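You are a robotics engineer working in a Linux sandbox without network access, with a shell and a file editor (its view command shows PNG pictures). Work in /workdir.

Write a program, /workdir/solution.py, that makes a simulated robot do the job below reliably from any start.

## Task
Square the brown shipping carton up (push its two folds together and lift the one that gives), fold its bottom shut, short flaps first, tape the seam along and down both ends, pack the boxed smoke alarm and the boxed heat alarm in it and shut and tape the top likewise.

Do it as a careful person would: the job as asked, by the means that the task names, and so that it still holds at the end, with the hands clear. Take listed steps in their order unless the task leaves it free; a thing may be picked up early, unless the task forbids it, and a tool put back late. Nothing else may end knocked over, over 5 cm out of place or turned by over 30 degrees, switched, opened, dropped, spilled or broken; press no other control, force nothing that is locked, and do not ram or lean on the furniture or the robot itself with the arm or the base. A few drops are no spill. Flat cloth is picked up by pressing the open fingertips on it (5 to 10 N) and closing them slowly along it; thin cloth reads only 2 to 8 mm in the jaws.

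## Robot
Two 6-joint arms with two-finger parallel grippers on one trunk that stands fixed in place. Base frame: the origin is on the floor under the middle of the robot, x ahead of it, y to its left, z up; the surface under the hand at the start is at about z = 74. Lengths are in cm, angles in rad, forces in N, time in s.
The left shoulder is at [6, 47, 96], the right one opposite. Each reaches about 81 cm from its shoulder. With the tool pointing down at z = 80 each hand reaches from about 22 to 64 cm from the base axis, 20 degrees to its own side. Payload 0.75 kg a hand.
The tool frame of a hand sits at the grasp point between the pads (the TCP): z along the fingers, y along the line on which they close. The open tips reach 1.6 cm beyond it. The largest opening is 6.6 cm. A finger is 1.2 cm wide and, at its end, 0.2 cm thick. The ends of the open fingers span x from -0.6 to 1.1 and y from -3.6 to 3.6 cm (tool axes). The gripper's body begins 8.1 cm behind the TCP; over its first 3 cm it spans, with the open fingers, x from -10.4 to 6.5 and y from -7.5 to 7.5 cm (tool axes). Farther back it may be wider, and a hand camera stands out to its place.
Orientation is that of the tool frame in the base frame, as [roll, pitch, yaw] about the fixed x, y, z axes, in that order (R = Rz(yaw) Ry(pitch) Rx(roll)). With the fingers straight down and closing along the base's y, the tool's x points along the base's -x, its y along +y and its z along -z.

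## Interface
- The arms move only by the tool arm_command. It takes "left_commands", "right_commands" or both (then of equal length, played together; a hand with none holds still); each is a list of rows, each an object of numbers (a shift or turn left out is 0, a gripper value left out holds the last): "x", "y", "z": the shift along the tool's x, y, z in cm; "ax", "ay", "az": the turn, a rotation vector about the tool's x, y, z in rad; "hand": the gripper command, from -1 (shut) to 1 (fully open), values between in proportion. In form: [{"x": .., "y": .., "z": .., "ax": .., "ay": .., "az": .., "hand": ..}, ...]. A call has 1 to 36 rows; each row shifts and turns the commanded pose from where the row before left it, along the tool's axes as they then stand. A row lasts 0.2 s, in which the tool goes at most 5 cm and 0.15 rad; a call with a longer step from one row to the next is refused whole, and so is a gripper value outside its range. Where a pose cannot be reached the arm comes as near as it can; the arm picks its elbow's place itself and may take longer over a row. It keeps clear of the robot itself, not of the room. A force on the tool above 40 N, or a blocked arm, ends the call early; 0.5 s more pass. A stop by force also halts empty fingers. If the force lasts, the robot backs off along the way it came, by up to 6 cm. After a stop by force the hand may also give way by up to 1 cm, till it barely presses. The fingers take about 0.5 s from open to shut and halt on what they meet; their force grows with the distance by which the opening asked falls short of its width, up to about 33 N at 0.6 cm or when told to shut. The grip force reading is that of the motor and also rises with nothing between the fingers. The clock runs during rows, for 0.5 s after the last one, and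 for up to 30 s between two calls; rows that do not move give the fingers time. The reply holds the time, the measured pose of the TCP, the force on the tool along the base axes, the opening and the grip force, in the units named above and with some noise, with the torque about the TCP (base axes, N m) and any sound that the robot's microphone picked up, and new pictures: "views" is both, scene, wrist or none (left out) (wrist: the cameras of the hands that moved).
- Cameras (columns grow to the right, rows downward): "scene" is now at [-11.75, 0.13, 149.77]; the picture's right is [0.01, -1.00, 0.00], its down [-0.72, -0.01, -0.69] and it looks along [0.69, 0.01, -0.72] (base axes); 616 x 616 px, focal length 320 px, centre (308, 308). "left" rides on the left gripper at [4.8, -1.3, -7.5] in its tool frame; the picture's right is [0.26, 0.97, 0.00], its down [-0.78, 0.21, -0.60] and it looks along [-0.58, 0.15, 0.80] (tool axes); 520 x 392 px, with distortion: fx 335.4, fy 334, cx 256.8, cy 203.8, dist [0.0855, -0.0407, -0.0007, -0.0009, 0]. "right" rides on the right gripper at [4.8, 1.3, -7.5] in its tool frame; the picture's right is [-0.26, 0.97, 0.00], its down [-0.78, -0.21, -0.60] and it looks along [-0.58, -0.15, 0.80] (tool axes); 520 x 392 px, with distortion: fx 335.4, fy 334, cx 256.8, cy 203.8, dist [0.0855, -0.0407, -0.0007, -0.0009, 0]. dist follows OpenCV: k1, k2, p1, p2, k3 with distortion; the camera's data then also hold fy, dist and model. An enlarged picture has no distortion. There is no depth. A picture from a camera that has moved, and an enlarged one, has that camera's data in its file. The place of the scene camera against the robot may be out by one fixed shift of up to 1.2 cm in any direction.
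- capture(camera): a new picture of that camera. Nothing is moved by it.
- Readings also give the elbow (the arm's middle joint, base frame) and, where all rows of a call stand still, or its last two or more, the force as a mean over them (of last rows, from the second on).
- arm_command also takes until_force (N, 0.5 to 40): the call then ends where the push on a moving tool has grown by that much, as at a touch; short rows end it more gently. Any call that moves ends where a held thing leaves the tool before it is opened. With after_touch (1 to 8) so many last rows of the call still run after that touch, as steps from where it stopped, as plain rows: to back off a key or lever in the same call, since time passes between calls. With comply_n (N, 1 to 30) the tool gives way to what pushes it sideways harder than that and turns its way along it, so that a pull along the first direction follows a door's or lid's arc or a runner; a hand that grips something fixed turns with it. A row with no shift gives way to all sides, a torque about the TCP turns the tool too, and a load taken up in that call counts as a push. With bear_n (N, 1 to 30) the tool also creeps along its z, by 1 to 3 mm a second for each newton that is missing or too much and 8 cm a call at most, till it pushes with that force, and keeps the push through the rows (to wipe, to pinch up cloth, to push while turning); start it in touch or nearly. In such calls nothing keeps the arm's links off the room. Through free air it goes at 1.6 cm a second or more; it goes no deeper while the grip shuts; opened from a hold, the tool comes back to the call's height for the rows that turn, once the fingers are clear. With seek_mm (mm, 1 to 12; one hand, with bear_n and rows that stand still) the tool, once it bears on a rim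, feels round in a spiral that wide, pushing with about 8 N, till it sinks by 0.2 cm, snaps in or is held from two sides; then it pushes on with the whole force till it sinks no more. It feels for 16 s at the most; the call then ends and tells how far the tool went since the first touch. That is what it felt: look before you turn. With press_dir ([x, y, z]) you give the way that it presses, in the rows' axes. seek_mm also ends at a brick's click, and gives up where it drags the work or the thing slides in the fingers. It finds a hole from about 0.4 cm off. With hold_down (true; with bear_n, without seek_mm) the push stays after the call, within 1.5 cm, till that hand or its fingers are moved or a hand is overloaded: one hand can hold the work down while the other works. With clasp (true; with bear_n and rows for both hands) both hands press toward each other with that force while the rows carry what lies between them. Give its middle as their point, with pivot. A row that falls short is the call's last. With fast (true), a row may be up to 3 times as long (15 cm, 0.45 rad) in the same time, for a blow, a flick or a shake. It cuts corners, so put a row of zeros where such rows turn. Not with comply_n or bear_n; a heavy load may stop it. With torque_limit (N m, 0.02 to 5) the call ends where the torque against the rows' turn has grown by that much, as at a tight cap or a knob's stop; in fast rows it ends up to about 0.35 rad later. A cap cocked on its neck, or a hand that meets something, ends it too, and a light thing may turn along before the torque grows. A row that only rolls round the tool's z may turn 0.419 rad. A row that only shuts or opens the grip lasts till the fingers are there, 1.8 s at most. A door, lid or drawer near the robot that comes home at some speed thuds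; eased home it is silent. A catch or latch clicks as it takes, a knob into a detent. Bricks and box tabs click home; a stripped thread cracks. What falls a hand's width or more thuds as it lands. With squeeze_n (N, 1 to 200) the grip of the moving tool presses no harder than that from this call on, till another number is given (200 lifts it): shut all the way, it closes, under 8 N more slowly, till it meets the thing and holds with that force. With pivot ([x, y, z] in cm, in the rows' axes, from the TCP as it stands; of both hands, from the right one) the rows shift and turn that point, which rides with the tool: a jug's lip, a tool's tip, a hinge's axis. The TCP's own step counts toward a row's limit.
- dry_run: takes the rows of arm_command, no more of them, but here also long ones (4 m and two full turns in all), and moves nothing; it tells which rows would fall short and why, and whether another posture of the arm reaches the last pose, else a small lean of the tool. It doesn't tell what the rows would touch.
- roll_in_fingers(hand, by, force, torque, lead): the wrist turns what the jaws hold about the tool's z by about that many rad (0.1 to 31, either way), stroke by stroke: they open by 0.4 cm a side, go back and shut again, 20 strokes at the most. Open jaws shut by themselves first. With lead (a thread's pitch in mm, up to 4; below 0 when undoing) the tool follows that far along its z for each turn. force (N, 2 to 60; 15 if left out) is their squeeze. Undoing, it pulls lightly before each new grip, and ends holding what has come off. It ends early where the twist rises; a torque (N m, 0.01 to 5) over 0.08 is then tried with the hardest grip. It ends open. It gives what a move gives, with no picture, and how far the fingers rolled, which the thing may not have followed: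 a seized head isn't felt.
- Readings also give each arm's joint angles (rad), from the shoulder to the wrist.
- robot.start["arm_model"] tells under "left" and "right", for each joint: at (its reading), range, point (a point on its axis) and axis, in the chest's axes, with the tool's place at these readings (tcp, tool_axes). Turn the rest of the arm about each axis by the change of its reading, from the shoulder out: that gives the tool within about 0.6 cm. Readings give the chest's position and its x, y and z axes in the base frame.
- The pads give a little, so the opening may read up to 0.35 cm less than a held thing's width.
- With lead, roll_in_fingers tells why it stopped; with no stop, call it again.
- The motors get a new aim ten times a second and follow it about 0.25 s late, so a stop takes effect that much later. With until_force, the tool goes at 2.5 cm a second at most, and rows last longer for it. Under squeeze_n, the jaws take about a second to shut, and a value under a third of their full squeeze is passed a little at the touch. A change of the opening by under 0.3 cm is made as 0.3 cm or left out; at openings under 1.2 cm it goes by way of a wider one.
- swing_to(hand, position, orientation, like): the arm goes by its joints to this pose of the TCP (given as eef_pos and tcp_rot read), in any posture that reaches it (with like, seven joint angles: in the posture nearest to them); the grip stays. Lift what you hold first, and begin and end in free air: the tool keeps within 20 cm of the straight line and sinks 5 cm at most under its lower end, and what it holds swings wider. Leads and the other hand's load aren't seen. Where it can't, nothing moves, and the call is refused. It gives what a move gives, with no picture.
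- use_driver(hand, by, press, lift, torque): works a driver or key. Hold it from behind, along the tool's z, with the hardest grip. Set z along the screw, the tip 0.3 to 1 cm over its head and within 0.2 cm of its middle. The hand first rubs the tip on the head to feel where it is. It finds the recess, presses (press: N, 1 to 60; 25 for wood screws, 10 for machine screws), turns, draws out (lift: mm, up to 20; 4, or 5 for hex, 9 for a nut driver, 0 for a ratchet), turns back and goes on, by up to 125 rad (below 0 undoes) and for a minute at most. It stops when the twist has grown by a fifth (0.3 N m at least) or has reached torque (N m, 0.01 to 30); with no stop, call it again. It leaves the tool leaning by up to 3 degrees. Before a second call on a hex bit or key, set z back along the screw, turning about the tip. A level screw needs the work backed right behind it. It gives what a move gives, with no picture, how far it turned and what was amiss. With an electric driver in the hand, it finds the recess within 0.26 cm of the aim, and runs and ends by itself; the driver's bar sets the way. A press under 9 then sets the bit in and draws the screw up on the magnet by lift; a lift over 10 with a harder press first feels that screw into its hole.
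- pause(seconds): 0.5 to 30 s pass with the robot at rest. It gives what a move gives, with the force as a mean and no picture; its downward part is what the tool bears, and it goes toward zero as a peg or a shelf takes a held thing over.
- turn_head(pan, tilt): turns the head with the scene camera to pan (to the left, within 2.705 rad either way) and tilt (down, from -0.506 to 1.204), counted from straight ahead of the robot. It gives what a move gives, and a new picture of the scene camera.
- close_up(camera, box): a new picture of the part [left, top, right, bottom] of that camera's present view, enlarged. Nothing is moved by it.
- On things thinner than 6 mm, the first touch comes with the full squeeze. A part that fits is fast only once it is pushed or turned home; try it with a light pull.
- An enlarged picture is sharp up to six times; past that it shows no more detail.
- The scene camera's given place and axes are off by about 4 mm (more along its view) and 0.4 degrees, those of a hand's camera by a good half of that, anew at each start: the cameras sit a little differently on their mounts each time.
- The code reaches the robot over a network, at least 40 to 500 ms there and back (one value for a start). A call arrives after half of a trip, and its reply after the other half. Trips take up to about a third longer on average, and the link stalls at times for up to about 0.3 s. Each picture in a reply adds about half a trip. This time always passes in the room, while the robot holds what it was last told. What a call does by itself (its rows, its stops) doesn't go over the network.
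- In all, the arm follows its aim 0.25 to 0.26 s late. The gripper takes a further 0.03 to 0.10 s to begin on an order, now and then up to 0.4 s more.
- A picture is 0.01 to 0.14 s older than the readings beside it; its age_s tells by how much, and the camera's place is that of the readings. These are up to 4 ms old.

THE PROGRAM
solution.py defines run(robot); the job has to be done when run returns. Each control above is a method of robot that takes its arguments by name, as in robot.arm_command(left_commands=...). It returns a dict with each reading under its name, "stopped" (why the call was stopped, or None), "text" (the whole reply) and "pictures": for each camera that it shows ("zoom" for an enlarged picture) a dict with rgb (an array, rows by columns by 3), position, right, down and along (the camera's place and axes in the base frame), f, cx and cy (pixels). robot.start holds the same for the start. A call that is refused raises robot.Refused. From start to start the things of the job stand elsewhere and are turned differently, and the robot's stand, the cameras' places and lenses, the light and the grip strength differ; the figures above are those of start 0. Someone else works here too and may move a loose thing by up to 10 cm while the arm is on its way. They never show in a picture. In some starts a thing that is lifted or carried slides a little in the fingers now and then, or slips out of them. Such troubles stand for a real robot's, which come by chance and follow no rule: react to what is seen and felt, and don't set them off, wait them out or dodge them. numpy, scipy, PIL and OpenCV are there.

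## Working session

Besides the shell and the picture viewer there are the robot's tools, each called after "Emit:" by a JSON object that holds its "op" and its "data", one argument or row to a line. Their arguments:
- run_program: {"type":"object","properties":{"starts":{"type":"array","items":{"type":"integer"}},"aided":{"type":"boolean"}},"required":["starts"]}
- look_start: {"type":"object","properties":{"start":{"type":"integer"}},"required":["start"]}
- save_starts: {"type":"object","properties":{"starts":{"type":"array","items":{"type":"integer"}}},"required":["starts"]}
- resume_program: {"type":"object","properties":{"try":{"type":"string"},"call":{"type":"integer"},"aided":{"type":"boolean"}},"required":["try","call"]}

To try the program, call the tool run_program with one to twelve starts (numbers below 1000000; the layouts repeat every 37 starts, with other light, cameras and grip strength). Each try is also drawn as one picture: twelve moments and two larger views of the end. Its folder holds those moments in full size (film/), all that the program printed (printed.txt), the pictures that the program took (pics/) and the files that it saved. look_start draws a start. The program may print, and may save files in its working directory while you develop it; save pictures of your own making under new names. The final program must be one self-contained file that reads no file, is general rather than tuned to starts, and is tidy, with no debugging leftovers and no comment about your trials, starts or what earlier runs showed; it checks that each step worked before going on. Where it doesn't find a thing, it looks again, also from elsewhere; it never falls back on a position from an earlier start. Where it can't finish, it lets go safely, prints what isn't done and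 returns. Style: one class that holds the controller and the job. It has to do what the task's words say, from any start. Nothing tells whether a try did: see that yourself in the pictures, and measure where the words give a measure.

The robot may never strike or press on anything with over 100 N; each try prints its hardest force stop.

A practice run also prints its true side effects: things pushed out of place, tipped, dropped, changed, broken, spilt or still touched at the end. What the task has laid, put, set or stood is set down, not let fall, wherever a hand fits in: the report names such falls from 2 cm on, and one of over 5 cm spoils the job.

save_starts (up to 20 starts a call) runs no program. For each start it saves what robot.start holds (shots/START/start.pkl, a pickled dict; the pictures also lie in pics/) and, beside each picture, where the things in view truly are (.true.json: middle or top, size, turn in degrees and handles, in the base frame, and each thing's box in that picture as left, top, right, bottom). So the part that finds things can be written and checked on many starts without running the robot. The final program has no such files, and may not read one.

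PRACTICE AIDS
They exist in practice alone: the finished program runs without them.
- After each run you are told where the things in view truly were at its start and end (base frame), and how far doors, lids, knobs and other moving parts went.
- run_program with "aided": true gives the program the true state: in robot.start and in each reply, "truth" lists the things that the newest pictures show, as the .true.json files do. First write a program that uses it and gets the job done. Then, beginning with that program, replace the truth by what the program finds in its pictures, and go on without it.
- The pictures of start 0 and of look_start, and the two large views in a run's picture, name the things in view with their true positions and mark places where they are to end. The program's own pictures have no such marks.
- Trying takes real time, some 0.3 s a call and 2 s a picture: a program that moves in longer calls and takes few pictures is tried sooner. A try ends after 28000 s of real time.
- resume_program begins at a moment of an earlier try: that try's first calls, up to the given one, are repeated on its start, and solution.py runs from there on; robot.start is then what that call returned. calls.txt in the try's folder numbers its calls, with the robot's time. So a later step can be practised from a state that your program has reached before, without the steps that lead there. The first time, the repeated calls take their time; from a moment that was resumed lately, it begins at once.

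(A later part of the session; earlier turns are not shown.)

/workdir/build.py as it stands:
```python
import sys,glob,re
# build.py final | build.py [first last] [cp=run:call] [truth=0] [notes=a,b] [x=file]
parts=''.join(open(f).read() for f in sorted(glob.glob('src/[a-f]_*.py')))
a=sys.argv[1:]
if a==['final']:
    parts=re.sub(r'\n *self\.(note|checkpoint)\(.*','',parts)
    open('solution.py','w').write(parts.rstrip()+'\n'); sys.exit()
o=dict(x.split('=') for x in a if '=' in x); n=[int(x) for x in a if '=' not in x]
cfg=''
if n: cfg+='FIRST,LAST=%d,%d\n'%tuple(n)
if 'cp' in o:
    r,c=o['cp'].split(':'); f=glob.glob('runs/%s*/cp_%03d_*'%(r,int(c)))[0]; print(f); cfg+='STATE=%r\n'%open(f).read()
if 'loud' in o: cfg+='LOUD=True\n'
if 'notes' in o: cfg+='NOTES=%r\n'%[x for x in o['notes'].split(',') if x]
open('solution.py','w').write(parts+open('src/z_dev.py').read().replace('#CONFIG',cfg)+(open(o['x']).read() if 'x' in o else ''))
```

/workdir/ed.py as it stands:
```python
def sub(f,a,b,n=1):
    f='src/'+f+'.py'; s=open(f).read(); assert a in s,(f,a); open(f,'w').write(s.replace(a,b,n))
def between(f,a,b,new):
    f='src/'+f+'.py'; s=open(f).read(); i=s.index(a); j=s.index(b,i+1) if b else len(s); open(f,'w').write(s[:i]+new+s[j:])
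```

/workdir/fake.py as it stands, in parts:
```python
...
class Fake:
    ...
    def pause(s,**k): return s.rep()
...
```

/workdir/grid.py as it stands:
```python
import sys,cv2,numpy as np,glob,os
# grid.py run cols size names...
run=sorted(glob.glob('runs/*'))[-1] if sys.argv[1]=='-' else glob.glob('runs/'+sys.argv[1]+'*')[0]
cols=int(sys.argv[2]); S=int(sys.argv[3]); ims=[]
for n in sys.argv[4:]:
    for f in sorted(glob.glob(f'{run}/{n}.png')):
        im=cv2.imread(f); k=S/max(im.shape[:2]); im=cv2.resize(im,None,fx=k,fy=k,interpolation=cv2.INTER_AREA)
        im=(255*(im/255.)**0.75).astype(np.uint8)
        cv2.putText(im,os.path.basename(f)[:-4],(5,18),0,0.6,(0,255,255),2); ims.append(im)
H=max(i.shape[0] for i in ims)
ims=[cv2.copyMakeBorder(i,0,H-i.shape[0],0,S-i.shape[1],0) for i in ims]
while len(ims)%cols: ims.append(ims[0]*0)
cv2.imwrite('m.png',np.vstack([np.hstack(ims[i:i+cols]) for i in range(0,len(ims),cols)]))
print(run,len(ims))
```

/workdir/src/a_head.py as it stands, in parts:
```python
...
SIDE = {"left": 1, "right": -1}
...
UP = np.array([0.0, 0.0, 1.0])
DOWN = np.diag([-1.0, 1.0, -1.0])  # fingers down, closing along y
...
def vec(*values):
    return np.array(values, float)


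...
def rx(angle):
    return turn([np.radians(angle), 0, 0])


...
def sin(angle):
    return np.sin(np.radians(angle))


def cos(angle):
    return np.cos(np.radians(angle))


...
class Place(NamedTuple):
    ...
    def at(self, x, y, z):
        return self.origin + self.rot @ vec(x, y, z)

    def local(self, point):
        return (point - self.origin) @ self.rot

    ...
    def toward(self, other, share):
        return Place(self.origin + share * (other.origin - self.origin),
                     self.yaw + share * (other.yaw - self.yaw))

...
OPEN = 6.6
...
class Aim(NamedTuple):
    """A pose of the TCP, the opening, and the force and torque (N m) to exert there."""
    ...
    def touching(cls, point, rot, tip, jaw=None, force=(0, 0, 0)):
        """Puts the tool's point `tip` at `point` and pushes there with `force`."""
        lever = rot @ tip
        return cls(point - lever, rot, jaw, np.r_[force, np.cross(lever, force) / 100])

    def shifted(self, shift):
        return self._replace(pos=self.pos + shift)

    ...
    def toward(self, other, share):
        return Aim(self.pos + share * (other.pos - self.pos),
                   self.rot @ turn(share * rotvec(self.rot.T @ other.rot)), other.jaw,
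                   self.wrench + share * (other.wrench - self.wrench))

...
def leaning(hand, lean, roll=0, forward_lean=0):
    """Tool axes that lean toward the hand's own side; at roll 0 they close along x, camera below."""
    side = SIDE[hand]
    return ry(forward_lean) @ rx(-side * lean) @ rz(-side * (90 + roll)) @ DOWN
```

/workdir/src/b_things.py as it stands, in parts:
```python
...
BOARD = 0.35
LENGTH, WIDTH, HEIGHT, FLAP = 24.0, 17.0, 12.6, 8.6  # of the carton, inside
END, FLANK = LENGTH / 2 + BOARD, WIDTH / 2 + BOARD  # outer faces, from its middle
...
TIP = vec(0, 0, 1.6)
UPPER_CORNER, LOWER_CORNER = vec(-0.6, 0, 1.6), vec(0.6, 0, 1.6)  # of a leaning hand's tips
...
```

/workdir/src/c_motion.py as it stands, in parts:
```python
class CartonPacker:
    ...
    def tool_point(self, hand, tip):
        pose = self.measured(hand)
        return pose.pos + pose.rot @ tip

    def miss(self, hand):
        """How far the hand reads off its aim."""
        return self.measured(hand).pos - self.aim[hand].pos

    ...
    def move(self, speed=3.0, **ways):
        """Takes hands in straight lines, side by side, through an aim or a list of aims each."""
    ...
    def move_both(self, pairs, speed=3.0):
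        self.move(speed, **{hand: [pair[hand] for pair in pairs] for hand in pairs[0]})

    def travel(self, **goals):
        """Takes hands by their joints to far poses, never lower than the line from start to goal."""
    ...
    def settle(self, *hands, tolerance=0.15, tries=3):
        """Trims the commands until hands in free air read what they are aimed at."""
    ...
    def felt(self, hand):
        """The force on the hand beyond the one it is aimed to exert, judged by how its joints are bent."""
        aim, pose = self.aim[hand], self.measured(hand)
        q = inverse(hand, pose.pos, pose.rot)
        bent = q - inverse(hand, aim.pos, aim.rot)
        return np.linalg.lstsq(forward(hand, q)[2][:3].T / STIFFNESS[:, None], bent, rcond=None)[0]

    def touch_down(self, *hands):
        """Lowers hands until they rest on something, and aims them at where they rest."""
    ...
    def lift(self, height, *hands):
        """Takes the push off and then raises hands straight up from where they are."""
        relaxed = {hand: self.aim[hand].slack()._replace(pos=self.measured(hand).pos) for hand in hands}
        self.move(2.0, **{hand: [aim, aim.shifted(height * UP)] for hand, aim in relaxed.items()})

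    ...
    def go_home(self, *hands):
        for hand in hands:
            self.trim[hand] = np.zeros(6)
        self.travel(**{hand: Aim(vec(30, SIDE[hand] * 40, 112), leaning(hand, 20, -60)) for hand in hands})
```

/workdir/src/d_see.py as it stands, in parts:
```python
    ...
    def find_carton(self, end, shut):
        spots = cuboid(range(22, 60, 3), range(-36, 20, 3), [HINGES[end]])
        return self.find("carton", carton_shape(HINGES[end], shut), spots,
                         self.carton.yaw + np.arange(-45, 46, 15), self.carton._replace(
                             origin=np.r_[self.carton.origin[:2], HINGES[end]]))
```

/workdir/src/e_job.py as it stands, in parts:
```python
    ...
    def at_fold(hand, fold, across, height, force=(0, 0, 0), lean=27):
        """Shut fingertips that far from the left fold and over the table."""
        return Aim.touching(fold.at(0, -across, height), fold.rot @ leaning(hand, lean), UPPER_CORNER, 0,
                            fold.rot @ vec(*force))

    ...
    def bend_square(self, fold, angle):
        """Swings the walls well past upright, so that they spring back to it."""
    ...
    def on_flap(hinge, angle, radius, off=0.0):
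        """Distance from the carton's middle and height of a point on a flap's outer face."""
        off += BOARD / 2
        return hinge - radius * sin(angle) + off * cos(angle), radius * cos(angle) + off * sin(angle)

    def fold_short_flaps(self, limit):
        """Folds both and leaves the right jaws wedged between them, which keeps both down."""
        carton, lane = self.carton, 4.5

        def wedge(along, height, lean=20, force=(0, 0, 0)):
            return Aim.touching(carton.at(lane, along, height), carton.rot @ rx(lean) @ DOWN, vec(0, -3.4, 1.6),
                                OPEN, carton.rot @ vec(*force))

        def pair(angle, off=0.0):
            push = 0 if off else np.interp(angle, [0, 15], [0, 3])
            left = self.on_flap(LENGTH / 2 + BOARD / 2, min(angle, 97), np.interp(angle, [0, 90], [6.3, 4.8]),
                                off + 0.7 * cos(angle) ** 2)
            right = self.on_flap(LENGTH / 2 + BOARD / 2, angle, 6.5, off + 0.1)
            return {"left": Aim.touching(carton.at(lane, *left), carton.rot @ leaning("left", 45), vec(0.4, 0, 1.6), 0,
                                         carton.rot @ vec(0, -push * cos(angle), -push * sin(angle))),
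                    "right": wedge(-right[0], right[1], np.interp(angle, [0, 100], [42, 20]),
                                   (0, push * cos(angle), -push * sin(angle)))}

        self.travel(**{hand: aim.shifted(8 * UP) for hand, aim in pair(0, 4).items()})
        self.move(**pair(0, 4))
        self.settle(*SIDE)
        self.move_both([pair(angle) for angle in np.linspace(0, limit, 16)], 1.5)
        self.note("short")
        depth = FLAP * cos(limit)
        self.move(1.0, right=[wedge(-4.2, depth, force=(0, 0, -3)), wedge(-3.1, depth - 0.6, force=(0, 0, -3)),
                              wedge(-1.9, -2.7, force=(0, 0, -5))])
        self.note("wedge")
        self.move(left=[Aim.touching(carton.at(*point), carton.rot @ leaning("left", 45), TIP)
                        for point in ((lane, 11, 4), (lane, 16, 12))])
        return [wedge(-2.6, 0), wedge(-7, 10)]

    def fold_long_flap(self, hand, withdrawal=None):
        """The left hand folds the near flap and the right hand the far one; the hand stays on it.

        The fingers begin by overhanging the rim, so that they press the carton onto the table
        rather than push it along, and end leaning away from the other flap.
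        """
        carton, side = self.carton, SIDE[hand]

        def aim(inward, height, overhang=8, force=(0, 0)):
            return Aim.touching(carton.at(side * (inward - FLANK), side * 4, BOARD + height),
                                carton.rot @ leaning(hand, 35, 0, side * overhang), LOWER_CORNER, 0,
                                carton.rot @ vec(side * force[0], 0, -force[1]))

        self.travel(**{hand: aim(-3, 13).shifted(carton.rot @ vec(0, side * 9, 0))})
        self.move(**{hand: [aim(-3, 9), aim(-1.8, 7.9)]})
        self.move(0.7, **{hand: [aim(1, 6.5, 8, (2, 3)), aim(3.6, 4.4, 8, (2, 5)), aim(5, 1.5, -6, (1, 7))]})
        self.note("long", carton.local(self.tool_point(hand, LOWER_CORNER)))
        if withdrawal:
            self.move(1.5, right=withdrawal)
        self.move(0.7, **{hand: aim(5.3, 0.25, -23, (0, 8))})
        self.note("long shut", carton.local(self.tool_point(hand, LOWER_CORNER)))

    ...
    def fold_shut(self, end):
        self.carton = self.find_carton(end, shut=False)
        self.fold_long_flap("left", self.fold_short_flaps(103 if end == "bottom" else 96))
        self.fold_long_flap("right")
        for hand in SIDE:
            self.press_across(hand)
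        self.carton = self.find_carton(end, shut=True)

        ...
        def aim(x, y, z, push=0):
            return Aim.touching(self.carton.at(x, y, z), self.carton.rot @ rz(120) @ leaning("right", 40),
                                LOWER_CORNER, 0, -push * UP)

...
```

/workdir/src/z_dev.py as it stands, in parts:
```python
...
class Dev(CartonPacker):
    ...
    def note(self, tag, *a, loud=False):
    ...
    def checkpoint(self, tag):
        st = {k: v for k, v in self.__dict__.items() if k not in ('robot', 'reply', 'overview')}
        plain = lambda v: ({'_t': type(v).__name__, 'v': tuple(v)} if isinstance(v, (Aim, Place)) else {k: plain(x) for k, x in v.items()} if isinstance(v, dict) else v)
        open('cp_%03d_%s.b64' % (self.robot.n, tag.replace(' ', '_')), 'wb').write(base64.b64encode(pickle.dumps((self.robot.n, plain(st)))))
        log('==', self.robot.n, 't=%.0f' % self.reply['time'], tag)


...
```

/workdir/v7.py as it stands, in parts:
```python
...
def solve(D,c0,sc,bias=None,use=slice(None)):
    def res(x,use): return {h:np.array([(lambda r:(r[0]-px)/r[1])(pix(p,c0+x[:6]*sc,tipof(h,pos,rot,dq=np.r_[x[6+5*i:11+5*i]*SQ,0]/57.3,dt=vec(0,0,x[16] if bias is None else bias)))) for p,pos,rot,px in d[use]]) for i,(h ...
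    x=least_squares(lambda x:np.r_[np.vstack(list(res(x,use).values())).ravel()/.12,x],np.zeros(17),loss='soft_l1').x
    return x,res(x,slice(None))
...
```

```bash
cd /workdir; python3 - <<'E'
from ed import *
between('e_job','    @staticmethod\n    def astride','    def square_up','''    def bend_square(self, fold, angle):
        """Swings the walls well past upright, so that they spring back to it.

        The lower right finger pushes the right wall upright against the left hand. From there
        the upper finger, pressing on the top, keeps the carton from sliding as it takes it along.
        """
        def pushing(angle, radius):
            across, height = LENGTH + radius * cos(angle) + BOARD * sin(angle), radius * sin(angle) + BOARD * (1 - cos(angle))
            return Aim.touching(fold.at(0, -across, height), fold.rot @ rx(np.interp(angle, [30, 88], [45, 60])) @ DOWN,
                                vec(0, -OPEN / 2, 1.6), OPEN)

        def pressing(angle, press=0.0):
            across, height = LENGTH + WIDTH * cos(angle) - 3, WIDTH * sin(angle) + 2 * BOARD
            return Aim.touching(fold.at(0, -across, height), fold.rot @ rx(np.interp(angle, [88, 135], [60, 20])) @ DOWN,
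                                vec(0, OPEN / 2, 1.6), OPEN, -press * UP)

        below = max(angle - 5, 3)
        self.travel(right=pushing(below, 20).shifted(8 * UP))
        self.move(1.5, right=[pushing(below, 20)] + [pushing(a, 15.5) for a in np.linspace(below, 60, 8)])
        self.move(left=self.at_fold("left", fold, 0, 0.7, (0, 0, -5), 46))
        self.move(1.0, right=[pushing(70, 15), pushing(80, 13.5), pushing(88, 11.9)])
        self.touch_down("right")
        shift = self.aim["right"].pos - pressing(88).pos
        self.note("upright", shift)
        self.move(right=pressing(88, 10).shifted(shift))
        self.move(left=[self.at_fold("left", fold, *point, lean=46) for point in ((-0.3, 1), (-4, 3), (-9, 25))])
        self.go_home("left")
        self.note("alone")
        self.move(1.5, right=[pressing(a, np.interp(a, [100, 120], [10, 4])).shifted(shift) for a in range(92, 138, 5)])
        self.note("bent")
        self.reply = self.robot.pause(seconds=3)
        self.move(1.5, right=[pressing(a, 2).shifted(shift) for a in range(132, 86, -5)])
        self.lift(8, "right")
        self.go_home("right")

''')
E
python3 build.py 2 5 cp=066_start5:67
```

```text
runs/066_start5/cp_067_2_squaring_the_carton_up.b64
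```

Emit:
{"op": "resume_program", "data": {
  "try": "066_start5",
  "call": 67,
  "aided": true
}}

```text
start 5: the program ran to its end; ended at 263 s after 75 calls; force stops 0; side effects: sh smoke is still touched; sh heat is still touched; picture: runs/070_start5/film.png
truly, at the start (base frame, cm): brown shipping carton middle [34.3, -24.0, 74.2], turned -62.0 degrees; boxed smoke alarm middle [30.8, 4.6, 79.2], turned 70.0 degrees; brown shipping carton inside top [29.3, -26.7, 82.8], turned -62.0 degrees; boxed heat alarm middle [48.6, 4.4, 79.2], turned 162.0 degrees; brown shipping carton back wall middle [42.3, -39.0, 75.2], turned to 178.0 degrees (shut 90.0, open 0.0); brown shipping carton back bottom flap middle [32.9, -44.0, 75.2], turned to 0.0 degrees (shut 90.0, open 0.0); brown shipping carton back top flap middle [51.7, -34.1, 75.2], turned to -0.0 degrees (shut 90.0, open 0.0); brown shipping carton left top flap middle [41.7, -16.1, 74.9], turned to 0.0 degrees (shut 90.0, open 0.0); red tape gun middle [42.4, -63.8, 76.9], turned 5.0 degrees; brown shipping carton left wall middle [32.7, -20.9, 74.9], turned to 2.0 degrees (shut 90.0, open 0.0); brown shipping carton front bottom flap middle [24.9, -29.0, 74.2], turned to 0.0 degrees (shut 90.0, open 0.0); brown shipping carton front top flap middle [43.7, -19.0, 74.2], turned to 0.0 degrees (shut 90.0, open 0.0); brown shipping carton left bottom flap middle [23.6, -25.7, 74.9], turned to 0.0 degrees (shut 90.0, open 0.0); carton leaflet middle [72.3, -32.0, 87.3], turned -100.0 degrees
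truly, at the end (base frame, cm): brown shipping carton middle [39.6, 18.9, 74.2], turned -93.0 degrees; boxed smoke alarm middle [-2.1, 0.2, 88.5], turned -91.0 degrees; brown shipping carton inside top [33.9, 19.2, 82.8], turned -93.0 degrees; boxed heat alarm middle [9.0, -0.1, 88.5], turned -90.0 degrees; brown shipping carton left bottom flap middle [29.6, 23.0, 75.5], turned to 0.0 degrees (shut 90.0, open 0.0); brown shipping carton left wall middle [39.8, 22.5, 75.5], turned to 6.1 degrees (shut 90.0, open 0.0); brown shipping carton front bottom flap middle [29.0, 19.4, 74.2], turned to 0.1 degrees (shut 90.0, open 0.0); red tape gun middle [42.4, -63.8, 76.9], turned 5.0 degrees
truly, parts that move: brown shipping carton back wall turns from 90 (shut) to 0 (open) degrees: 178 at the start, 124.7 to 178 on the way, 173.9 at the end; brown shipping carton back bottom flap turns from 90 (shut) to 0 (open) degrees: 0 at the start, 0 to 0.2 on the way, 0.2 at the end; brown shipping carton back top flap turns from 90 (shut) to 0 (open) degrees: -0 at the start, -0.1 to -0 on the way, 0 at the end; brown shipping carton left top flap turns from 90 (shut) to 0 (open) degrees: 0 at the start, 0 to 0 on the way, 0 at the end; brown shipping carton left wall turns from 90 (shut) to 0 (open) degrees: 2 at the start, 2 to 55.3 on the way, 6.1 at the end; brown shipping carton front bottom flap turns from 90 (shut) to 0 (open) degrees: 0 at the start, 0 to 0.1 on the way, 0.1 at the end; brown shipping carton front top flap turns from 90 (shut) to 0 (open) degrees: 0 at the start, 0 to 0.1 on the way, 0 at the end; brown shipping carton left bottom flap turns from 90 (shut) to 0 (open) degrees: 0 at the start, 0 to 0 on the way, 0 at the end
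141 seen tube (54.9 6.8 74.0|-91) 0.97 44.26  ERR 14.71 -24.06 -88.0 |  wall 6 B 0 - 0 - T - - - -
FAILED Trouble('the carton did not stay square') ['square_up:932']
142 failed  |  wall 6 B 0 - 0 - T - - - -
```

```bash
cd /workdir; cut -c1-170 runs/070_start5/log.txt | tail -n +10
```

```text
113 q approach -0.13  
114 q approach 0.02  
116 q pushed [0.09 0.44 0.65] 0.13 [0.02 0.38 0.67] [  0.07 -39.8    0.9 ]  
118 lifted [0.23 0.54 0.66] [ -0.19 -39.44   3.25]  |  wall 10 B 0 -0 0 0 T 0 - 0 -0
120 swung [  0.56 -32.93  14.54]  |  wall 55 B 0 -0 0 0 T 0 -0 0 -0
123 seen tube (39.9 9.9 74.0|-2) 0.93 11.10  ERR 0.08 0.47 1.1 |  wall 13 B 0 -0 0 0 T 0 - 0 -0
130 upright [0.   0.13 0.01]  |  wall 37 B 0 -0 0 0 T 0 -0 0 -0
134 alone  |  wall 26 B 0 -0 0 0 T 0 - 0 -0
136 bent  |  wall 2 B 0 -0 0 0 T 0 - 0 -0
141 seen tube (54.9 6.8 74.0|-91) 0.97 44.26  ERR 14.71 -24.06 -88.0 |  wall 6 B 0 - 0 - T - - - -
FAILED Trouble('the carton did not stay square') ['square_up:932']
142 failed  |  wall 6 B 0 - 0 - T - - - -
```

```bash
cd /workdir; python3 grid.py 070_start5 3 420 'g*tube*' 'g*upright*'
```

```text
runs/070_start5 3
```

View /workdir/m.png

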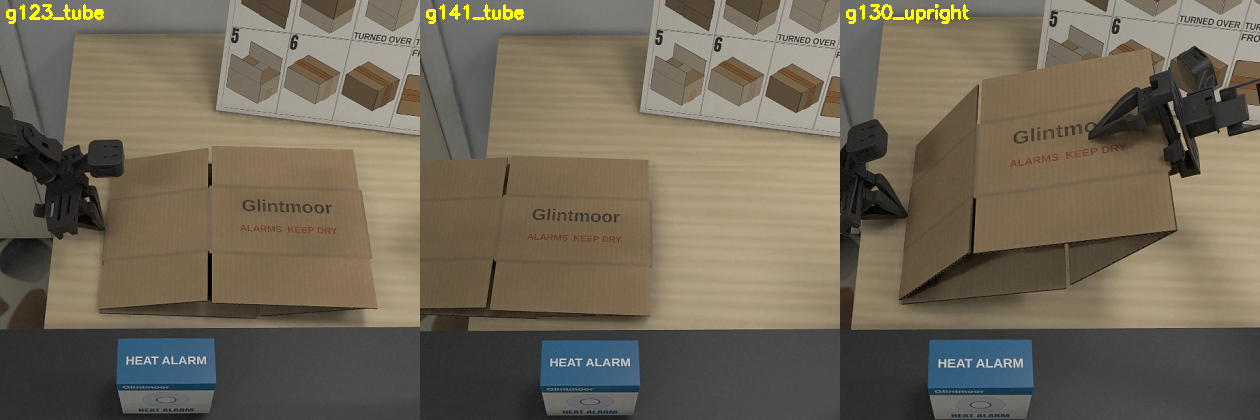

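```bash
cd /workdir; python3 - <<'E'
from ed import *
between('e_job','    def bend_square','        self.touch_down("right")\n        shift','''    @staticmethod
    def astride(fold, angle, back=0.0):
        """The right jaws astride the corner that was the right fold, with the walls at that angle."""
        jaw, lean = np.interp(angle, [55, 85], [2.8, OPEN]), np.interp(angle, [55, 88], [45, 60])
        outward = vec(sin(angle), -cos(angle))
        along, closing = vec(-sin(lean), -cos(lean)), vec(-cos(lean), sin(lean))
        corner = vec(LENGTH, BOARD) + WIDTH * vec(cos(angle), sin(angle))
        face = corner + BOARD * outward
        if lean < 90 - angle:
            normal, offset = closing, closing @ face + jaw / 2
        else:
            normal, offset = outward, outward @ (face + closing * jaw / 2)
        tips = np.linalg.solve([vec(0, 1), normal], [corner[1] + BOARD - closing[1] * jaw / 2, offset])
        across, height = tips - back * along
        return Aim.touching(fold.at(0, -across, height), fold.rot @ rx(lean) @ DOWN, TIP, jaw)

    def bend_square(self, fold, angle):
        """Swings the walls well past upright, so that they spring back to it.

        Up to upright the left hand keeps the carton from sliding, then the right one by pressing on it.
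        """
        def pressing(angle, press=0.0):
            across, height = LENGTH + WIDTH * cos(angle) - 3, WIDTH * sin(angle) + 2 * BOARD
            return Aim.touching(fold.at(0, -across, height), fold.rot @ rx(np.interp(angle, [88, 135], [60, 20])) @ DOWN,
                                vec(0, OPEN / 2, 1.6), OPEN, -press * UP)

        self.travel(right=self.astride(fold, angle, 9))
        self.move(1.0, right=self.astride(fold, angle))
        self.move(1.5, right=[self.astride(fold, a) for a in np.linspace(angle, 60, 8)[1:]])
        self.move(left=self.at_fold("left", fold, 0, 0.9, (0, 0, -5), 46))
        self.move(1.0, right=[self.astride(fold, a) for a in range(64, 89, 4)])
''')
E
python3 build.py 2 5 cp=066_start5:67
```

```text
runs/066_start5/cp_067_2_squaring_the_carton_up.b64
```

Emit:
{"op": "resume_program", "data": {
  "try": "066_start5",
  "call": 67,
  "aided": true
}}

```text
start 5: the program ran to its end; ended at 356 s after 116 calls; force stops 0; side effects: shipper right bottom is still touched; sh smoke is still touched; sh heat is still touched; picture: runs/071_start5/film.png
truly, at the start (base frame, cm): brown shipping carton middle [34.3, -24.0, 74.2], turned -62.0 degrees; boxed smoke alarm middle [30.8, 4.6, 79.2], turned 70.0 degrees; brown shipping carton inside top [29.3, -26.7, 82.8], turned -62.0 degrees; boxed heat alarm middle [48.6, 4.4, 79.2], turned 162.0 degrees; brown shipping carton back wall middle [42.3, -39.0, 75.2], turned to 178.0 degrees (shut 90.0, open 0.0); brown shipping carton back bottom flap middle [32.9, -44.0, 75.2], turned to 0.0 degrees (shut 90.0, open 0.0); brown shipping carton back top flap middle [51.7, -34.1, 75.2], turned to -0.0 degrees (shut 90.0, open 0.0); brown shipping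 carton left top flap middle [41.7, -16.1, 74.9], turned to 0.0 degrees (shut 90.0, open 0.0); red tape gun middle [42.4, -63.8, 76.9], turned 5.0 degrees; brown shipping carton left wall middle [32.7, -20.9, 74.9], turned to 2.0 degrees (shut 90.0, open 0.0); brown shipping carton front bottom flap middle [24.9, -29.0, 74.2], turned to 0.0 degrees (shut 90.0, open 0.0); brown shipping carton front top flap middle [43.7, -19.0, 74.2], turned to 0.0 degrees (shut 90.0, open 0.0); brown shipping carton left bottom flap middle [23.6, -25.7, 74.9], turned to 0.0 degrees (shut 90.0, open 0.0); carton leaflet middle [72.3, -32.0, 87.3], turned -100.0 degrees
truly, at the end (base frame, cm): brown shipping carton middle [38.5, -3.7, 88.9], turned -135.0 degrees; boxed smoke alarm middle [-2.1, 0.2, 88.5], turned -91.0 degrees; brown shipping carton inside top [44.8, -9.9, 94.4], turned -135.0 degrees; boxed heat alarm middle [9.0, -0.1, 88.5], turned -90.0 degrees; brown shipping carton right bottom flap middle [39.1, -15.8, 94.6], turned to 90.8 degrees (shut 90.0, open 0.0); brown shipping carton front bottom flap middle [38.7, -3.8, 99.5], turned to -1.0 degrees (shut 90.0, open 0.0); brown shipping carton right wall middle [35.9, -18.7, 88.7], turned to 87.7 degrees (shut 90.0, open 0.0); brown shipping carton back bottom flap middle [51.4, -17.4, 98.9], turned to -16.0 degrees (shut 90.0, open 0.0); brown shipping carton left bottom flap middle [50.6, -4.0, 97.0], turned to 56.7 degrees (shut 90.0, open 0.0); brown shipping carton back wall middle [50.4, -16.4, 88.5], turned to 92.3 degrees (shut 90.0, open 0.0); brown shipping carton left wall middle [53.1, -1.4, 88.7], turned to 87.7 degrees (shut 90.0, open 0.0); brown shipping carton front top flap middle [38.4, -3.6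, 78.3], turned to 0.9 degrees (shut 90.0, open 0.0); brown shipping carton right top flap middle [35.7, -18.5, 78.5], turned to 0.5 degrees (shut 90.0, open 0.0); brown shipping carton back top flap middle [51.6, -17.7, 78.3], turned to -28.1 degrees (shut 90.0, open 0.0); brown shipping carton left top flap middle [52.9, -1.3, 78.5], turned to 0.6 degrees (shut 90.0, open 0.0); carton leaflet middle [72.3, -32.0, 87.3], turned -100.0 degrees
truly, parts that move: brown shipping carton back wall turns from 90 (shut) to 0 (open) degrees: 178 at the start, 45 to 178 on the way, 92.3 at the end; brown shipping carton back bottom flap turns from 90 (shut) to 0 (open) degrees: 0 at the start, -34.7 to 0.3 on the way, -16 at the end; brown shipping carton back top flap turns from 90 (shut) to 0 (open) degrees: -0 at the start, -56.3 to 5.6 on the way, -28.1 at the end; brown shipping carton left top flap turns from 90 (shut) to 0 (open) degrees: 0 at the start, 0 to 1.5 on the way, 0.6 at the end; brown shipping carton left wall turns from 90 (shut) to 0 (open) degrees: 2 at the start, 2 to 135 on the way, 87.7 at the end; brown shipping carton front bottom flap turns from 90 (shut) to 0 (open) degrees: 0 at the start, -6 to 6.1 on the way, -1 at the end; brown shipping carton front top flap turns from 90 (shut) to 0 (open) degrees: 0 at the start, -1 to 3 on the way, 0.9 at the end; brown shipping carton left bottom flap turns from 90 (shut) to 0 (open) degrees: 0 at the start, 0 to 100.9 on the way, 56.7 at the end
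180 seen carton (46.8 -10.1 94.8|5) 0.77  ERR 2.26 -0.00 50.0 | (44.5 -10.0 88.7|-45) wall 88 B 57 91 -1 -16 T 1 0 1 -28
FAILED Trouble('the left hand cannot reach [47. -2. 97.]') ['<lambda>:1204', 'tape:1169', 'swivel:991', 'move_both:493', 'move:490', 'play:446', 'command_for:431']
183 failed  | (44.5 -10.0 88.7|-45) wall 88 B 57 91 -1 -16 T 1 0 1 -28
```

```bash
cd /workdir; cut -c1-150 runs/071_start5/log.txt | tail -n +13
```

```text
112 q approach -0.02  
114 q pushed [0.39 0.6  0.63] 0.17 [0.28 0.6  0.65] [  0.16 -39.57   0.97]  
116 lifted [0.53 0.79 0.66] [  0.1  -39.13   3.45]  |  wall 10 B 0 -0 0 0 T 0 - 0 -0
118 swung [  0.48 -32.77  14.71]  |  wall 55 B 0 -0 0 0 T 0 0 0 -0
121 seen tube (39.3 10.1 74.0|-1) 0.93 10.70  ERR 0.30 0.47 0.6 |  wall 13 B 0 -0 0 0 T 0 - 0 -0
129 upright [0.   0.14 0.04]  |  wall 86 B 0 -0 0 0 T 0 -0 1 -0
133 alone  |  wall 84 B 0 -0 0 0 T 0 -0 1 -0
135 bent  |  wall 135 B 0 -0 0 0 T 0 -0 1 -0
140 seen tube (39.3 10.0 74.0|-3) 0.87 87.91  ERR 0.27 0.36 0.0 |  wall 88 B 0 -0 - 0 T - -0 - -
== 140 t=264 3 standing the carton bottom up
148 aloft  | (38.4 -7.5 94.2|1) wall 88 B 0 -0 0 0 T 0 -0 1 -0
== 152 t=300 4 folding the bottom shut
153 seen carton (38.3 -6.9 94.8|1) 0.90  ERR 0.00 0.67 0.8 | (38.2 -7.5 88.9|0) wall 88 B 0 -0 0 0 T - -0 - -
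157 short  | (38.0 -7.2 88.9|1) wall 88 B 100 104 0 0 T 0 -0 2 -1
159 wedge  | (39.3 -6.2 88.9|2) wall 88 B 101 104 0 -0 T 0 -0 0 6
164 long [-3.86  3.99  1.78]  | (43.3 -6.7 88.9|-15) wall 92 B 57 104 6 0 T 0 -0 -1 3
167 long shut [-3.3   4.05  1.02]  | (43.1 -7.5 88.9|-16) wall 89 B 57 60 -3 0 T 0 -0 -1 3
171 long [ 4.1  -4.18  2.81]  | (42.5 -8.2 88.9|-17) wall 87 B 57 65 -1 -4 T 0 -0 1 3
173 long shut [ 5.59 -5.02  3.76]  | (42.0 -8.2 88.9|-17) wall 88 B 57 63 0 -27 T 0 -0 3 -0
176 across [-0.43  8.54  0.21]  | (42.6 -8.0 90.6|-49) wall 94 B 57 73 -6 -12 T 2 -3 1 -56
179 across [-0.2  -8.72  0.09]  | (44.5 -10.0 88.7|-45) wall 88 B 57 90 -1 -16 T 1 0 1 -28
180 seen carton (46.8 -10.1 94.8|5) 0.77  ERR 2.26 -0.00 50.0 | (44.5 -10.0 88.7|-45) wall 88 B 57 91 -1 -16 T 1 0 1 -28
182 seen carton (44.7 -9.5 94.8|-48) 0.79  ERR 0.24 0.53 -3.0 | (44.5 -10.0 88.7|-45) wall 88 B 57 91 -1 -16 T 1 0 1 -28
== 182 t=353 5 taping the bottom
FAILED Trouble('the left hand cannot reach [47. -2. 97.]') ['<lambda>:1204', 'tape:1169', 'swivel:991', 'move_both:493', 'move:490', 'play:446', 'comm
183 failed  | (44.5 -10.0 88.7|-45) wall 88 B 57 91 -1 -16 T 1 0 1 -28
```

```bash
cd /workdir; python3 grid.py 071_start5 3 440 'g157*' 'g159*' 'g164*'; grep -h "short\|wedge\|long" runs/060*/printed.txt runs/062*/printed.txt | cut -c1-170
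```

```text
runs/071_start5 3
122 short  | [38.  -6.5 88.9] 2 wall 87.7 B[100.3, 106.4, -1.5, -1.5] T[0, -0, 0.9, 0.5]
125 wedge  | [38.  -6.5 88.9] 2 wall 87.7 B[101.5, 103.9, -1.5, -1.5] T[0, -0, 0.9, 0.5]
131 long [-4.6   3.57  2.45]  | [38.2 -6.6 88.9] 2 wall 88.3 B[100.2, 103.2, 68.5, -1.5] T[0, -0, -0, 2]
135 long shut [-4.    3.7   0.92]  | [38.7 -6.6 88.9] 1 wall 87.7 B[89.7, 89.7, 89.8, -1.5] T[0, -0, -1.7, 3.7]
140 long [ 4.26 -4.18  1.61]  | [38.4 -6.6 88.9] 1 wall 87.7 B[89.7, 89.7, 90, 83.1] T[0, -0, 0.4, 1.6]
143 long shut [ 4.16 -4.2   1.04]  | [38.4 -6.6 88.9] 1 wall 87.7 B[90, 90, 90, 90.3] T[0, -0, 0.6, 1.4]
296 short  | [37.8 -4.8 80.5] -3 wall 87.8 B[89.7, 89.7, 90, 90] T[97.7, 97.7, -0.3, 0.5]
299 wedge  | [37.8 -4.8 80.5] -3 wall 87.8 B[89.7, 89.7, 90, 90] T[97.9, 95.6, -2.6, 0.5]
305 long [-4.73  3.48  2.29]  | [37.8 -4.8 80.5] -3 wall 87.7 B[89.7, 89.7, 90, 90] T[87.7, 95.3, -2.8, 69.3]
309 long shut [-4.35  3.49  0.91]  | [38.  -4.9 80.5] -3 wall 87.7 B[89.7, 89.7, 90, 90] T[89.7, 89.7, -1.4, 90]
314 long [ 4.39 -4.15  1.8 ]  | [38.  -4.9 80.5] -3 wall 87.7 B[89.7, 89.7, 90, 90] T[89.7, 89.7, 80.5, 89.7]
317 long shut [ 4.21 -4.15  1.02]  | [38.  -4.9 80.5] -3 wall 87.7 B[89.7, 89.7, 90, 90] T[90, 90, 90.3, 89.6]
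```

View /workdir/m.png

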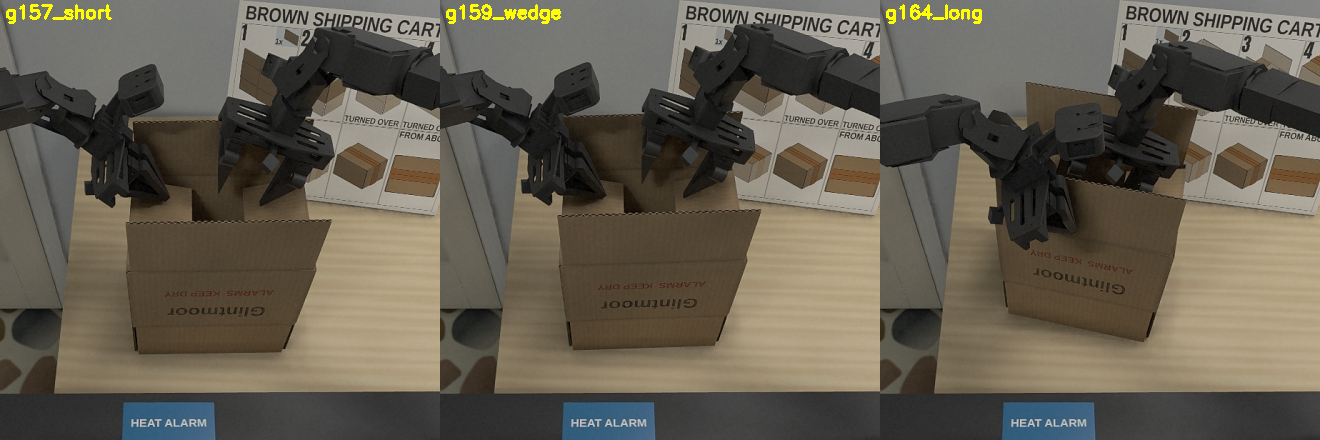

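```bash
cd /workdir
python3 - <<'E'
from ed import *
between('e_job','    def fold_short_flaps','    def fold_long_flap','''    def fold_short_flaps(self, limit):
        """Creases both and leaves the open right jaws on them, a finger on each; gives their way out."""
        carton, lane, hinge = self.carton, 4.5, LENGTH / 2 + BOARD / 2

        def right(angle, radius, tip, lean, push=0.0, off=0.0):
            along, height = self.on_flap(hinge, angle, radius, off)
            return Aim.touching(carton.at(lane, -along, height), carton.rot @ rx(lean) @ DOWN, tip, OPEN,
                                carton.rot @ vec(0, push * cos(angle), -push * sin(angle)))

        def by_tip(angle, push=0.0, off=0.0):
            return right(angle, 6.5, vec(0, -3.4, 1.6), np.interp(angle, [0, 100], [42, 20]), push, off + 0.1)

        def by_rim(angle, push=0.0):
            return right(angle, FLAP, vec(0, -4.55, -1.0), np.interp(angle, [53, 95], [40, 22]), push)

        def pair(angle, off=0.0):
            push = 0 if off else np.interp(angle, [0, 15], [0, 3])
            left = self.on_flap(hinge, angle, np.interp(angle, [0, 90], [6.3, 4.8]), off + 0.7 * cos(angle) ** 2)
            return {"left": Aim.touching(carton.at(lane, *left), carton.rot @ leaning("left", 45), vec(0.4, 0, 1.6), 0,
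                                         carton.rot @ vec(0, -push * cos(angle), -push * sin(angle))),
                    "right": by_tip(angle, push, off)}

        self.travel(**{hand: aim.shifted(8 * UP) for hand, aim in pair(0, 4).items()})
        self.move(**pair(0, 4))
        self.settle(*SIDE)
        self.move_both([pair(angle) for angle in np.linspace(0, 95, 16)], 1.5)
        self.note("short")
        self.move(1.5, right=[by_tip(angle) for angle in (80, 65, 50)] + [by_tip(50, off=3), by_rim(53).shifted(2 * UP)])
        self.settle("right")
        self.note("released")
        self.move(1.0, right=[by_rim(angle, np.interp(angle, [53, 90, 97], [0, 2.5, 5])) for angle in np.linspace(53, limit, 7)])
        self.move(left=[Aim.touching(carton.at(*point), carton.rot @ leaning("left", 45), TIP)
                        for point in ((lane, 11, 4), (lane, 16, 12))])
        self.note("wedge", carton.local(self.tool_point("right", vec(0, 3.4, 1.6))))
        return [by_rim(limit).shifted(carton.rot @ vec(0, *shift)) for shift in ((0, 1.5), (0, 4), (-5, 13))]

''')
sub('e_job','self.fold_short_flaps(103 if end == "bottom" else 96)','self.fold_short_flaps(102 if end == "bottom" else 97)')
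E
python3 build.py 4 5 cp=071_start5:152
```

```text
runs/071_start5/cp_152_4_folding_the_bottom_shut.b64
```

Emit:
{"op": "resume_program", "data": {
  "try": "071_start5",
  "call": 152,
  "aided": true
}}

```text
start 5: the program ran to its end; ended at 367 s after 39 calls; force stops 0; side effects: shipper right bottom is still touched; sh smoke is still touched; sh heat is still touched; picture: runs/072_start5/film.png
truly, at the start (base frame, cm): brown shipping carton middle [34.3, -24.0, 74.2], turned -62.0 degrees; boxed smoke alarm middle [30.8, 4.6, 79.2], turned 70.0 degrees; brown shipping carton inside top [29.3, -26.7, 82.8], turned -62.0 degrees; boxed heat alarm middle [48.6, 4.4, 79.2], turned 162.0 degrees; brown shipping carton back wall middle [42.3, -39.0, 75.2], turned to 178.0 degrees (shut 90.0, open 0.0); brown shipping carton back bottom flap middle [32.9, -44.0, 75.2], turned to 0.0 degrees (shut 90.0, open 0.0); brown shipping carton back top flap middle [51.7, -34.1, 75.2], turned to -0.0 degrees (shut 90.0, open 0.0); brown shipping carton left top flap middle [41.7, -16.1, 74.9], turned to 0.0 degrees (shut 90.0, open 0.0); red tape gun middle [42.4, -63.8, 76.9], turned 5.0 degrees; brown shipping carton left wall middle [32.7, -20.9, 74.9], turned to 2.0 degrees (shut 90.0, open 0.0); brown shipping carton front bottom flap middle [24.9, -29.0, 74.2], turned to 0.0 degrees (shut 90.0, open 0.0); brown shipping carton front top flap middle [43.7, -19.0, 74.2], turned to 0.0 degrees (shut 90.0, open 0.0); brown shipping carton left bottom flap middle [23.6, -25.7, 74.9], turned to 0.0 degrees (shut 90.0, open 0.0); carton leaflet middle [72.3, -32.0, 87.3], turned -100.0 degrees
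truly, at the end (base frame, cm): brown shipping carton middle [37.3, -7.4, 88.9], turned -124.0 degrees; boxed smoke alarm middle [-2.1, 0.2, 88.5], turned -91.0 degrees; boxed heat alarm middle [9.0, -0.1, 88.5], turned -90.0 degrees; brown shipping carton right bottom flap middle [40.1, -18.6, 94.5], turned to 93.7 degrees (shut 90.0, open 0.0); brown shipping carton front bottom flap middle [37.8, -7.7, 99.5], turned to 8.5 degrees (shut 90.0, open 0.0); brown shipping carton right wall middle [37.7, -22.2, 88.9], turned to 90.7 degrees (shut 90.0, open 0.0); brown shipping carton left bottom flap middle [49.2, -5.4, 96.4], turned to 68.8 degrees (shut 90.0, open 0.0); brown shipping carton back bottom flap middle [51.8, -16.9, 99.5], turned to -0.4 degrees (shut 90.0, open 0.0); brown shipping carton left wall middle [51.4, -2.0, 88.9], turned to 90.7 degrees (shut 90.0, open 0.0); brown shipping carton back wall middle [51.8, -16.9, 88.9], turned to 89.3 degrees (shut 90.0, open 0.0); brown shipping carton right top flap middle [37.7, -22.2, 78.7], turned to 0.1 degrees (shut 90.0, open 0.0); brown shipping carton front top flap middle [37.3, -7.4, 78.3], turned to 0.4 degrees (shut 90.0, open 0.0); brown shipping carton left top flap middle [51.4, -2.0, 78.7], turned to -0.0 degrees (shut 90.0, open 0.0); carton leaflet middle [72.3, -32.0, 87.3], turned -100.0 degrees
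truly, parts that move: brown shipping carton back wall turns from 90 (shut) to 0 (open) degrees: 178 at the start, 45 to 178 on the way, 89.3 at the end; brown shipping carton back bottom flap turns from 90 (shut) to 0 (open) degrees: 0 at the start, -4 to 0.6 on the way, -0.4 at the end; brown shipping carton back top flap turns from 90 (shut) to 0 (open) degrees: -0 at the start, -2.5 to 5.4 on the way, 0.9 at the end; brown shipping carton left top flap turns from 90 (shut) to 0 (open) degrees: 0 at the start, 0 to 0 on the way, -0 at the end; brown shipping carton left wall turns from 90 (shut) to 0 (open) degrees: 2 at the start, 2 to 135 on the way, 90.7 at the end; brown shipping carton front bottom flap turns from 90 (shut) to 0 (open) degrees: 0 at the start, 0 to 23.7 on the way, 8.5 at the end; brown shipping carton front top flap turns from 90 (shut) to 0 (open) degrees: 0 at the start, -2.6 to 3.1 on the way, 0.4 at the end; brown shipping carton left bottom flap turns from 90 (shut) to 0 (open) degrees: 0 at the start, 0 to 101.4 on the way, 68.8 at the end
188 seen carton (48.0 -11.1 94.8|11) 0.80  ERR 3.43 1.04 45.4 | (44.5 -12.1 88.9|-34) wall 91 B 69 93 8 -0 T -0 0 0 1
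190 seen carton (47.8 -11.0 94.8|-61) 0.84  ERR 3.29 1.11 -27.3 | (44.5 -12.1 88.9|-34) wall 91 B 69 94 8 -0 T -0 0 0 1
FAILED Trouble('the left hand cannot reach [47. -2. 97.]') ['<lambda>:1209', 'tape:1174', 'swivel:991', 'move_both:493', 'move:490', 'play:446', 'command_for:431']
191 failed  | (44.5 -12.1 88.9|-34) wall 91 B 69 94 8 -0 T -0 0 0 1
```

```bash
cd /workdir; cut -c1-150 runs/072_start5/log.txt
```

```text
== 152 t=300 4 folding the bottom shut
154 seen carton (38.3 -6.8 94.8|0) 0.90  ERR 0.04 0.70 0.3 | (38.2 -7.5 88.9|0) wall 88 B 0 -0 0 0 T - -0 - -
160 short  | (37.9 -7.1 88.9|1) wall 88 B 98 94 0 0 T 0 -0 3 -2
165 released  | (38.0 -7.1 88.9|1) wall 88 B 100 49 0 0 T 0 -0 2 -1
168 wedge [ 4.46  5.06 -0.3 ]  | (38.2 -7.2 88.9|0) wall 88 B 94 95 0 1 T 0 -0 0 0
172 long [-5.06  3.42  2.25]  | (40.9 -8.2 88.9|-7) wall 92 B 101 99 23 -1 T 0 -0 -3 5
175 long shut [-3.6   4.07  0.54]  | (42.8 -8.5 88.9|-10) wall 90 B 79 76 11 -1 T 0 -0 -2 2
179 long [ 3.54 -3.88  1.54]  | (42.8 -8.5 88.9|-10) wall 90 B 79 76 11 -4 T 0 -0 -1 2
181 long shut [ 4.86 -4.5   3.24]  | (44.1 -8.8 89.6|-10) wall 90 B 79 76 11 -4 T 0 -0 -1 3
184 across [-0.08  8.74 -0.68]  | (47.1 -10.9 88.9|-23) wall 91 B 72 85 12 -0 T -0 0 -0 1
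187 across [-0.23 -8.54  0.1 ]  | (44.5 -12.1 88.9|-34) wall 91 B 69 93 8 -0 T -0 0 0 1
188 seen carton (48.0 -11.1 94.8|11) 0.80  ERR 3.43 1.04 45.4 | (44.5 -12.1 88.9|-34) wall 91 B 69 93 8 -0 T -0 0 0 1
190 seen carton (47.8 -11.0 94.8|-61) 0.84  ERR 3.29 1.11 -27.3 | (44.5 -12.1 88.9|-34) wall 91 B 69 94 8 -0 T -0 0 0 1
== 190 t=364 5 taping the bottom
FAILED Trouble('the left hand cannot reach [47. -2. 97.]') ['<lambda>:1209', 'tape:1174', 'swivel:991', 'move_both:493', 'move:490', 'play:446', 'comm
191 failed  | (44.5 -12.1 88.9|-34) wall 91 B 69 94 8 -0 T -0 0 0 1
```

```bash
cd /workdir; python3 grid.py 072_start5 3 440 'g168*' 'g172*' 'g175*'; ls runs/060_start15/ | grep png | head -20
```

```text
runs/072_start5 3
film.png
g115_bottom_open.png
g122_short.png
g125_wedge.png
g131_long.png
g135_long_shut.png
g140_long.png
g143_long_shut.png
g147_across.png
g151_across.png
g153_bottom_shut.png
g160_bottom_shut.png
g161_gun.png
g169_gun.png
g215_end.png
```

View /workdir/m.png

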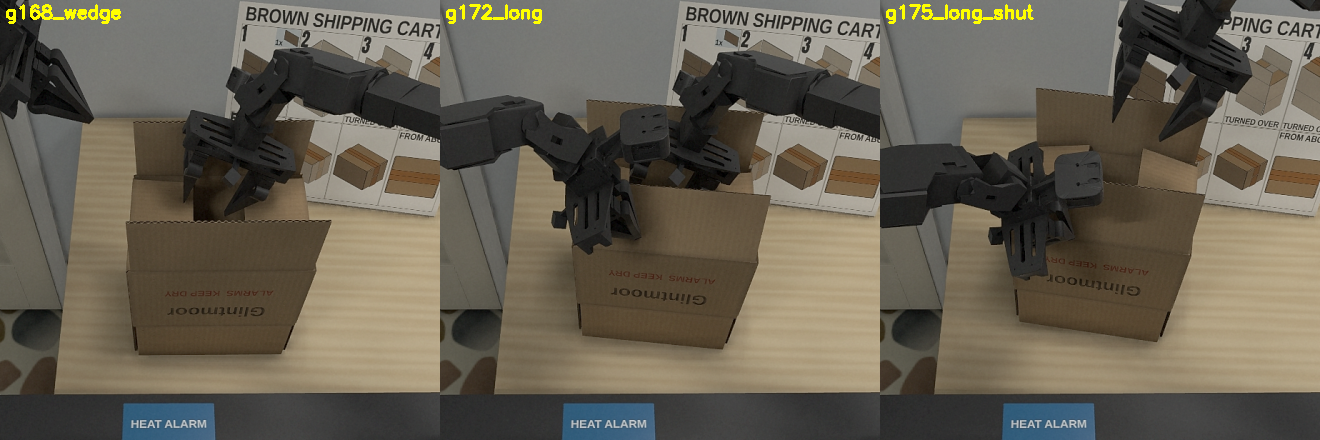

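```bash
cd /workdir; python3 - <<'E'
from ed import *
sub('e_job','''        return [by_rim(limit).shifted''','''        self.checkpoint("wedge")
        return [by_rim(limit).shifted''')
E
cat > x4.py <<'E'

def custom(job):
    job.carton = job.find_carton('bottom', shut=False); job.fold_short_flaps(102)
    self, hand = job, 'left'
    carton, side = self.carton, SIDE[hand]
    def aim(inward, height, overhang=8, force=(0, 0)):
        return Aim.touching(carton.at(side * (inward - FLANK), side * 4, BOARD + height),
                            carton.rot @ leaning(hand, 35, 0, side * overhang), LOWER_CORNER, 0,
                            carton.rot @ vec(side * force[0], 0, -force[1]))
    self.travel(**{hand: aim(-3, 13).shifted(carton.rot @ vec(0, side * 9, 0))})
    self.move(**{hand: [aim(-3, 9), aim(-1.8, 7.9)]})
    P = [aim(-1.8, 7.9), aim(1, 6.5, 8, (2, 3)), aim(3.6, 4.4, 8, (2, 5)), aim(5, 1.5, -6, (1, 7))]
    for a, b in zip(P, P[1:]):
        for s in (.34, .67, 1):
            self.move(0.7, left=a.toward(b, s))
            self.note('step', carton.local(self.tool_point(hand, LOWER_CORNER)) + vec(FLANK, 0, -BOARD), self.miss('left'), self.miss('right'), self.felt('left').round())
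E
python3 build.py 4 5 cp=071_start5:152 x=x4.py
```

```text
runs/071_start5/cp_152_4_folding_the_bottom_shut.b64
```

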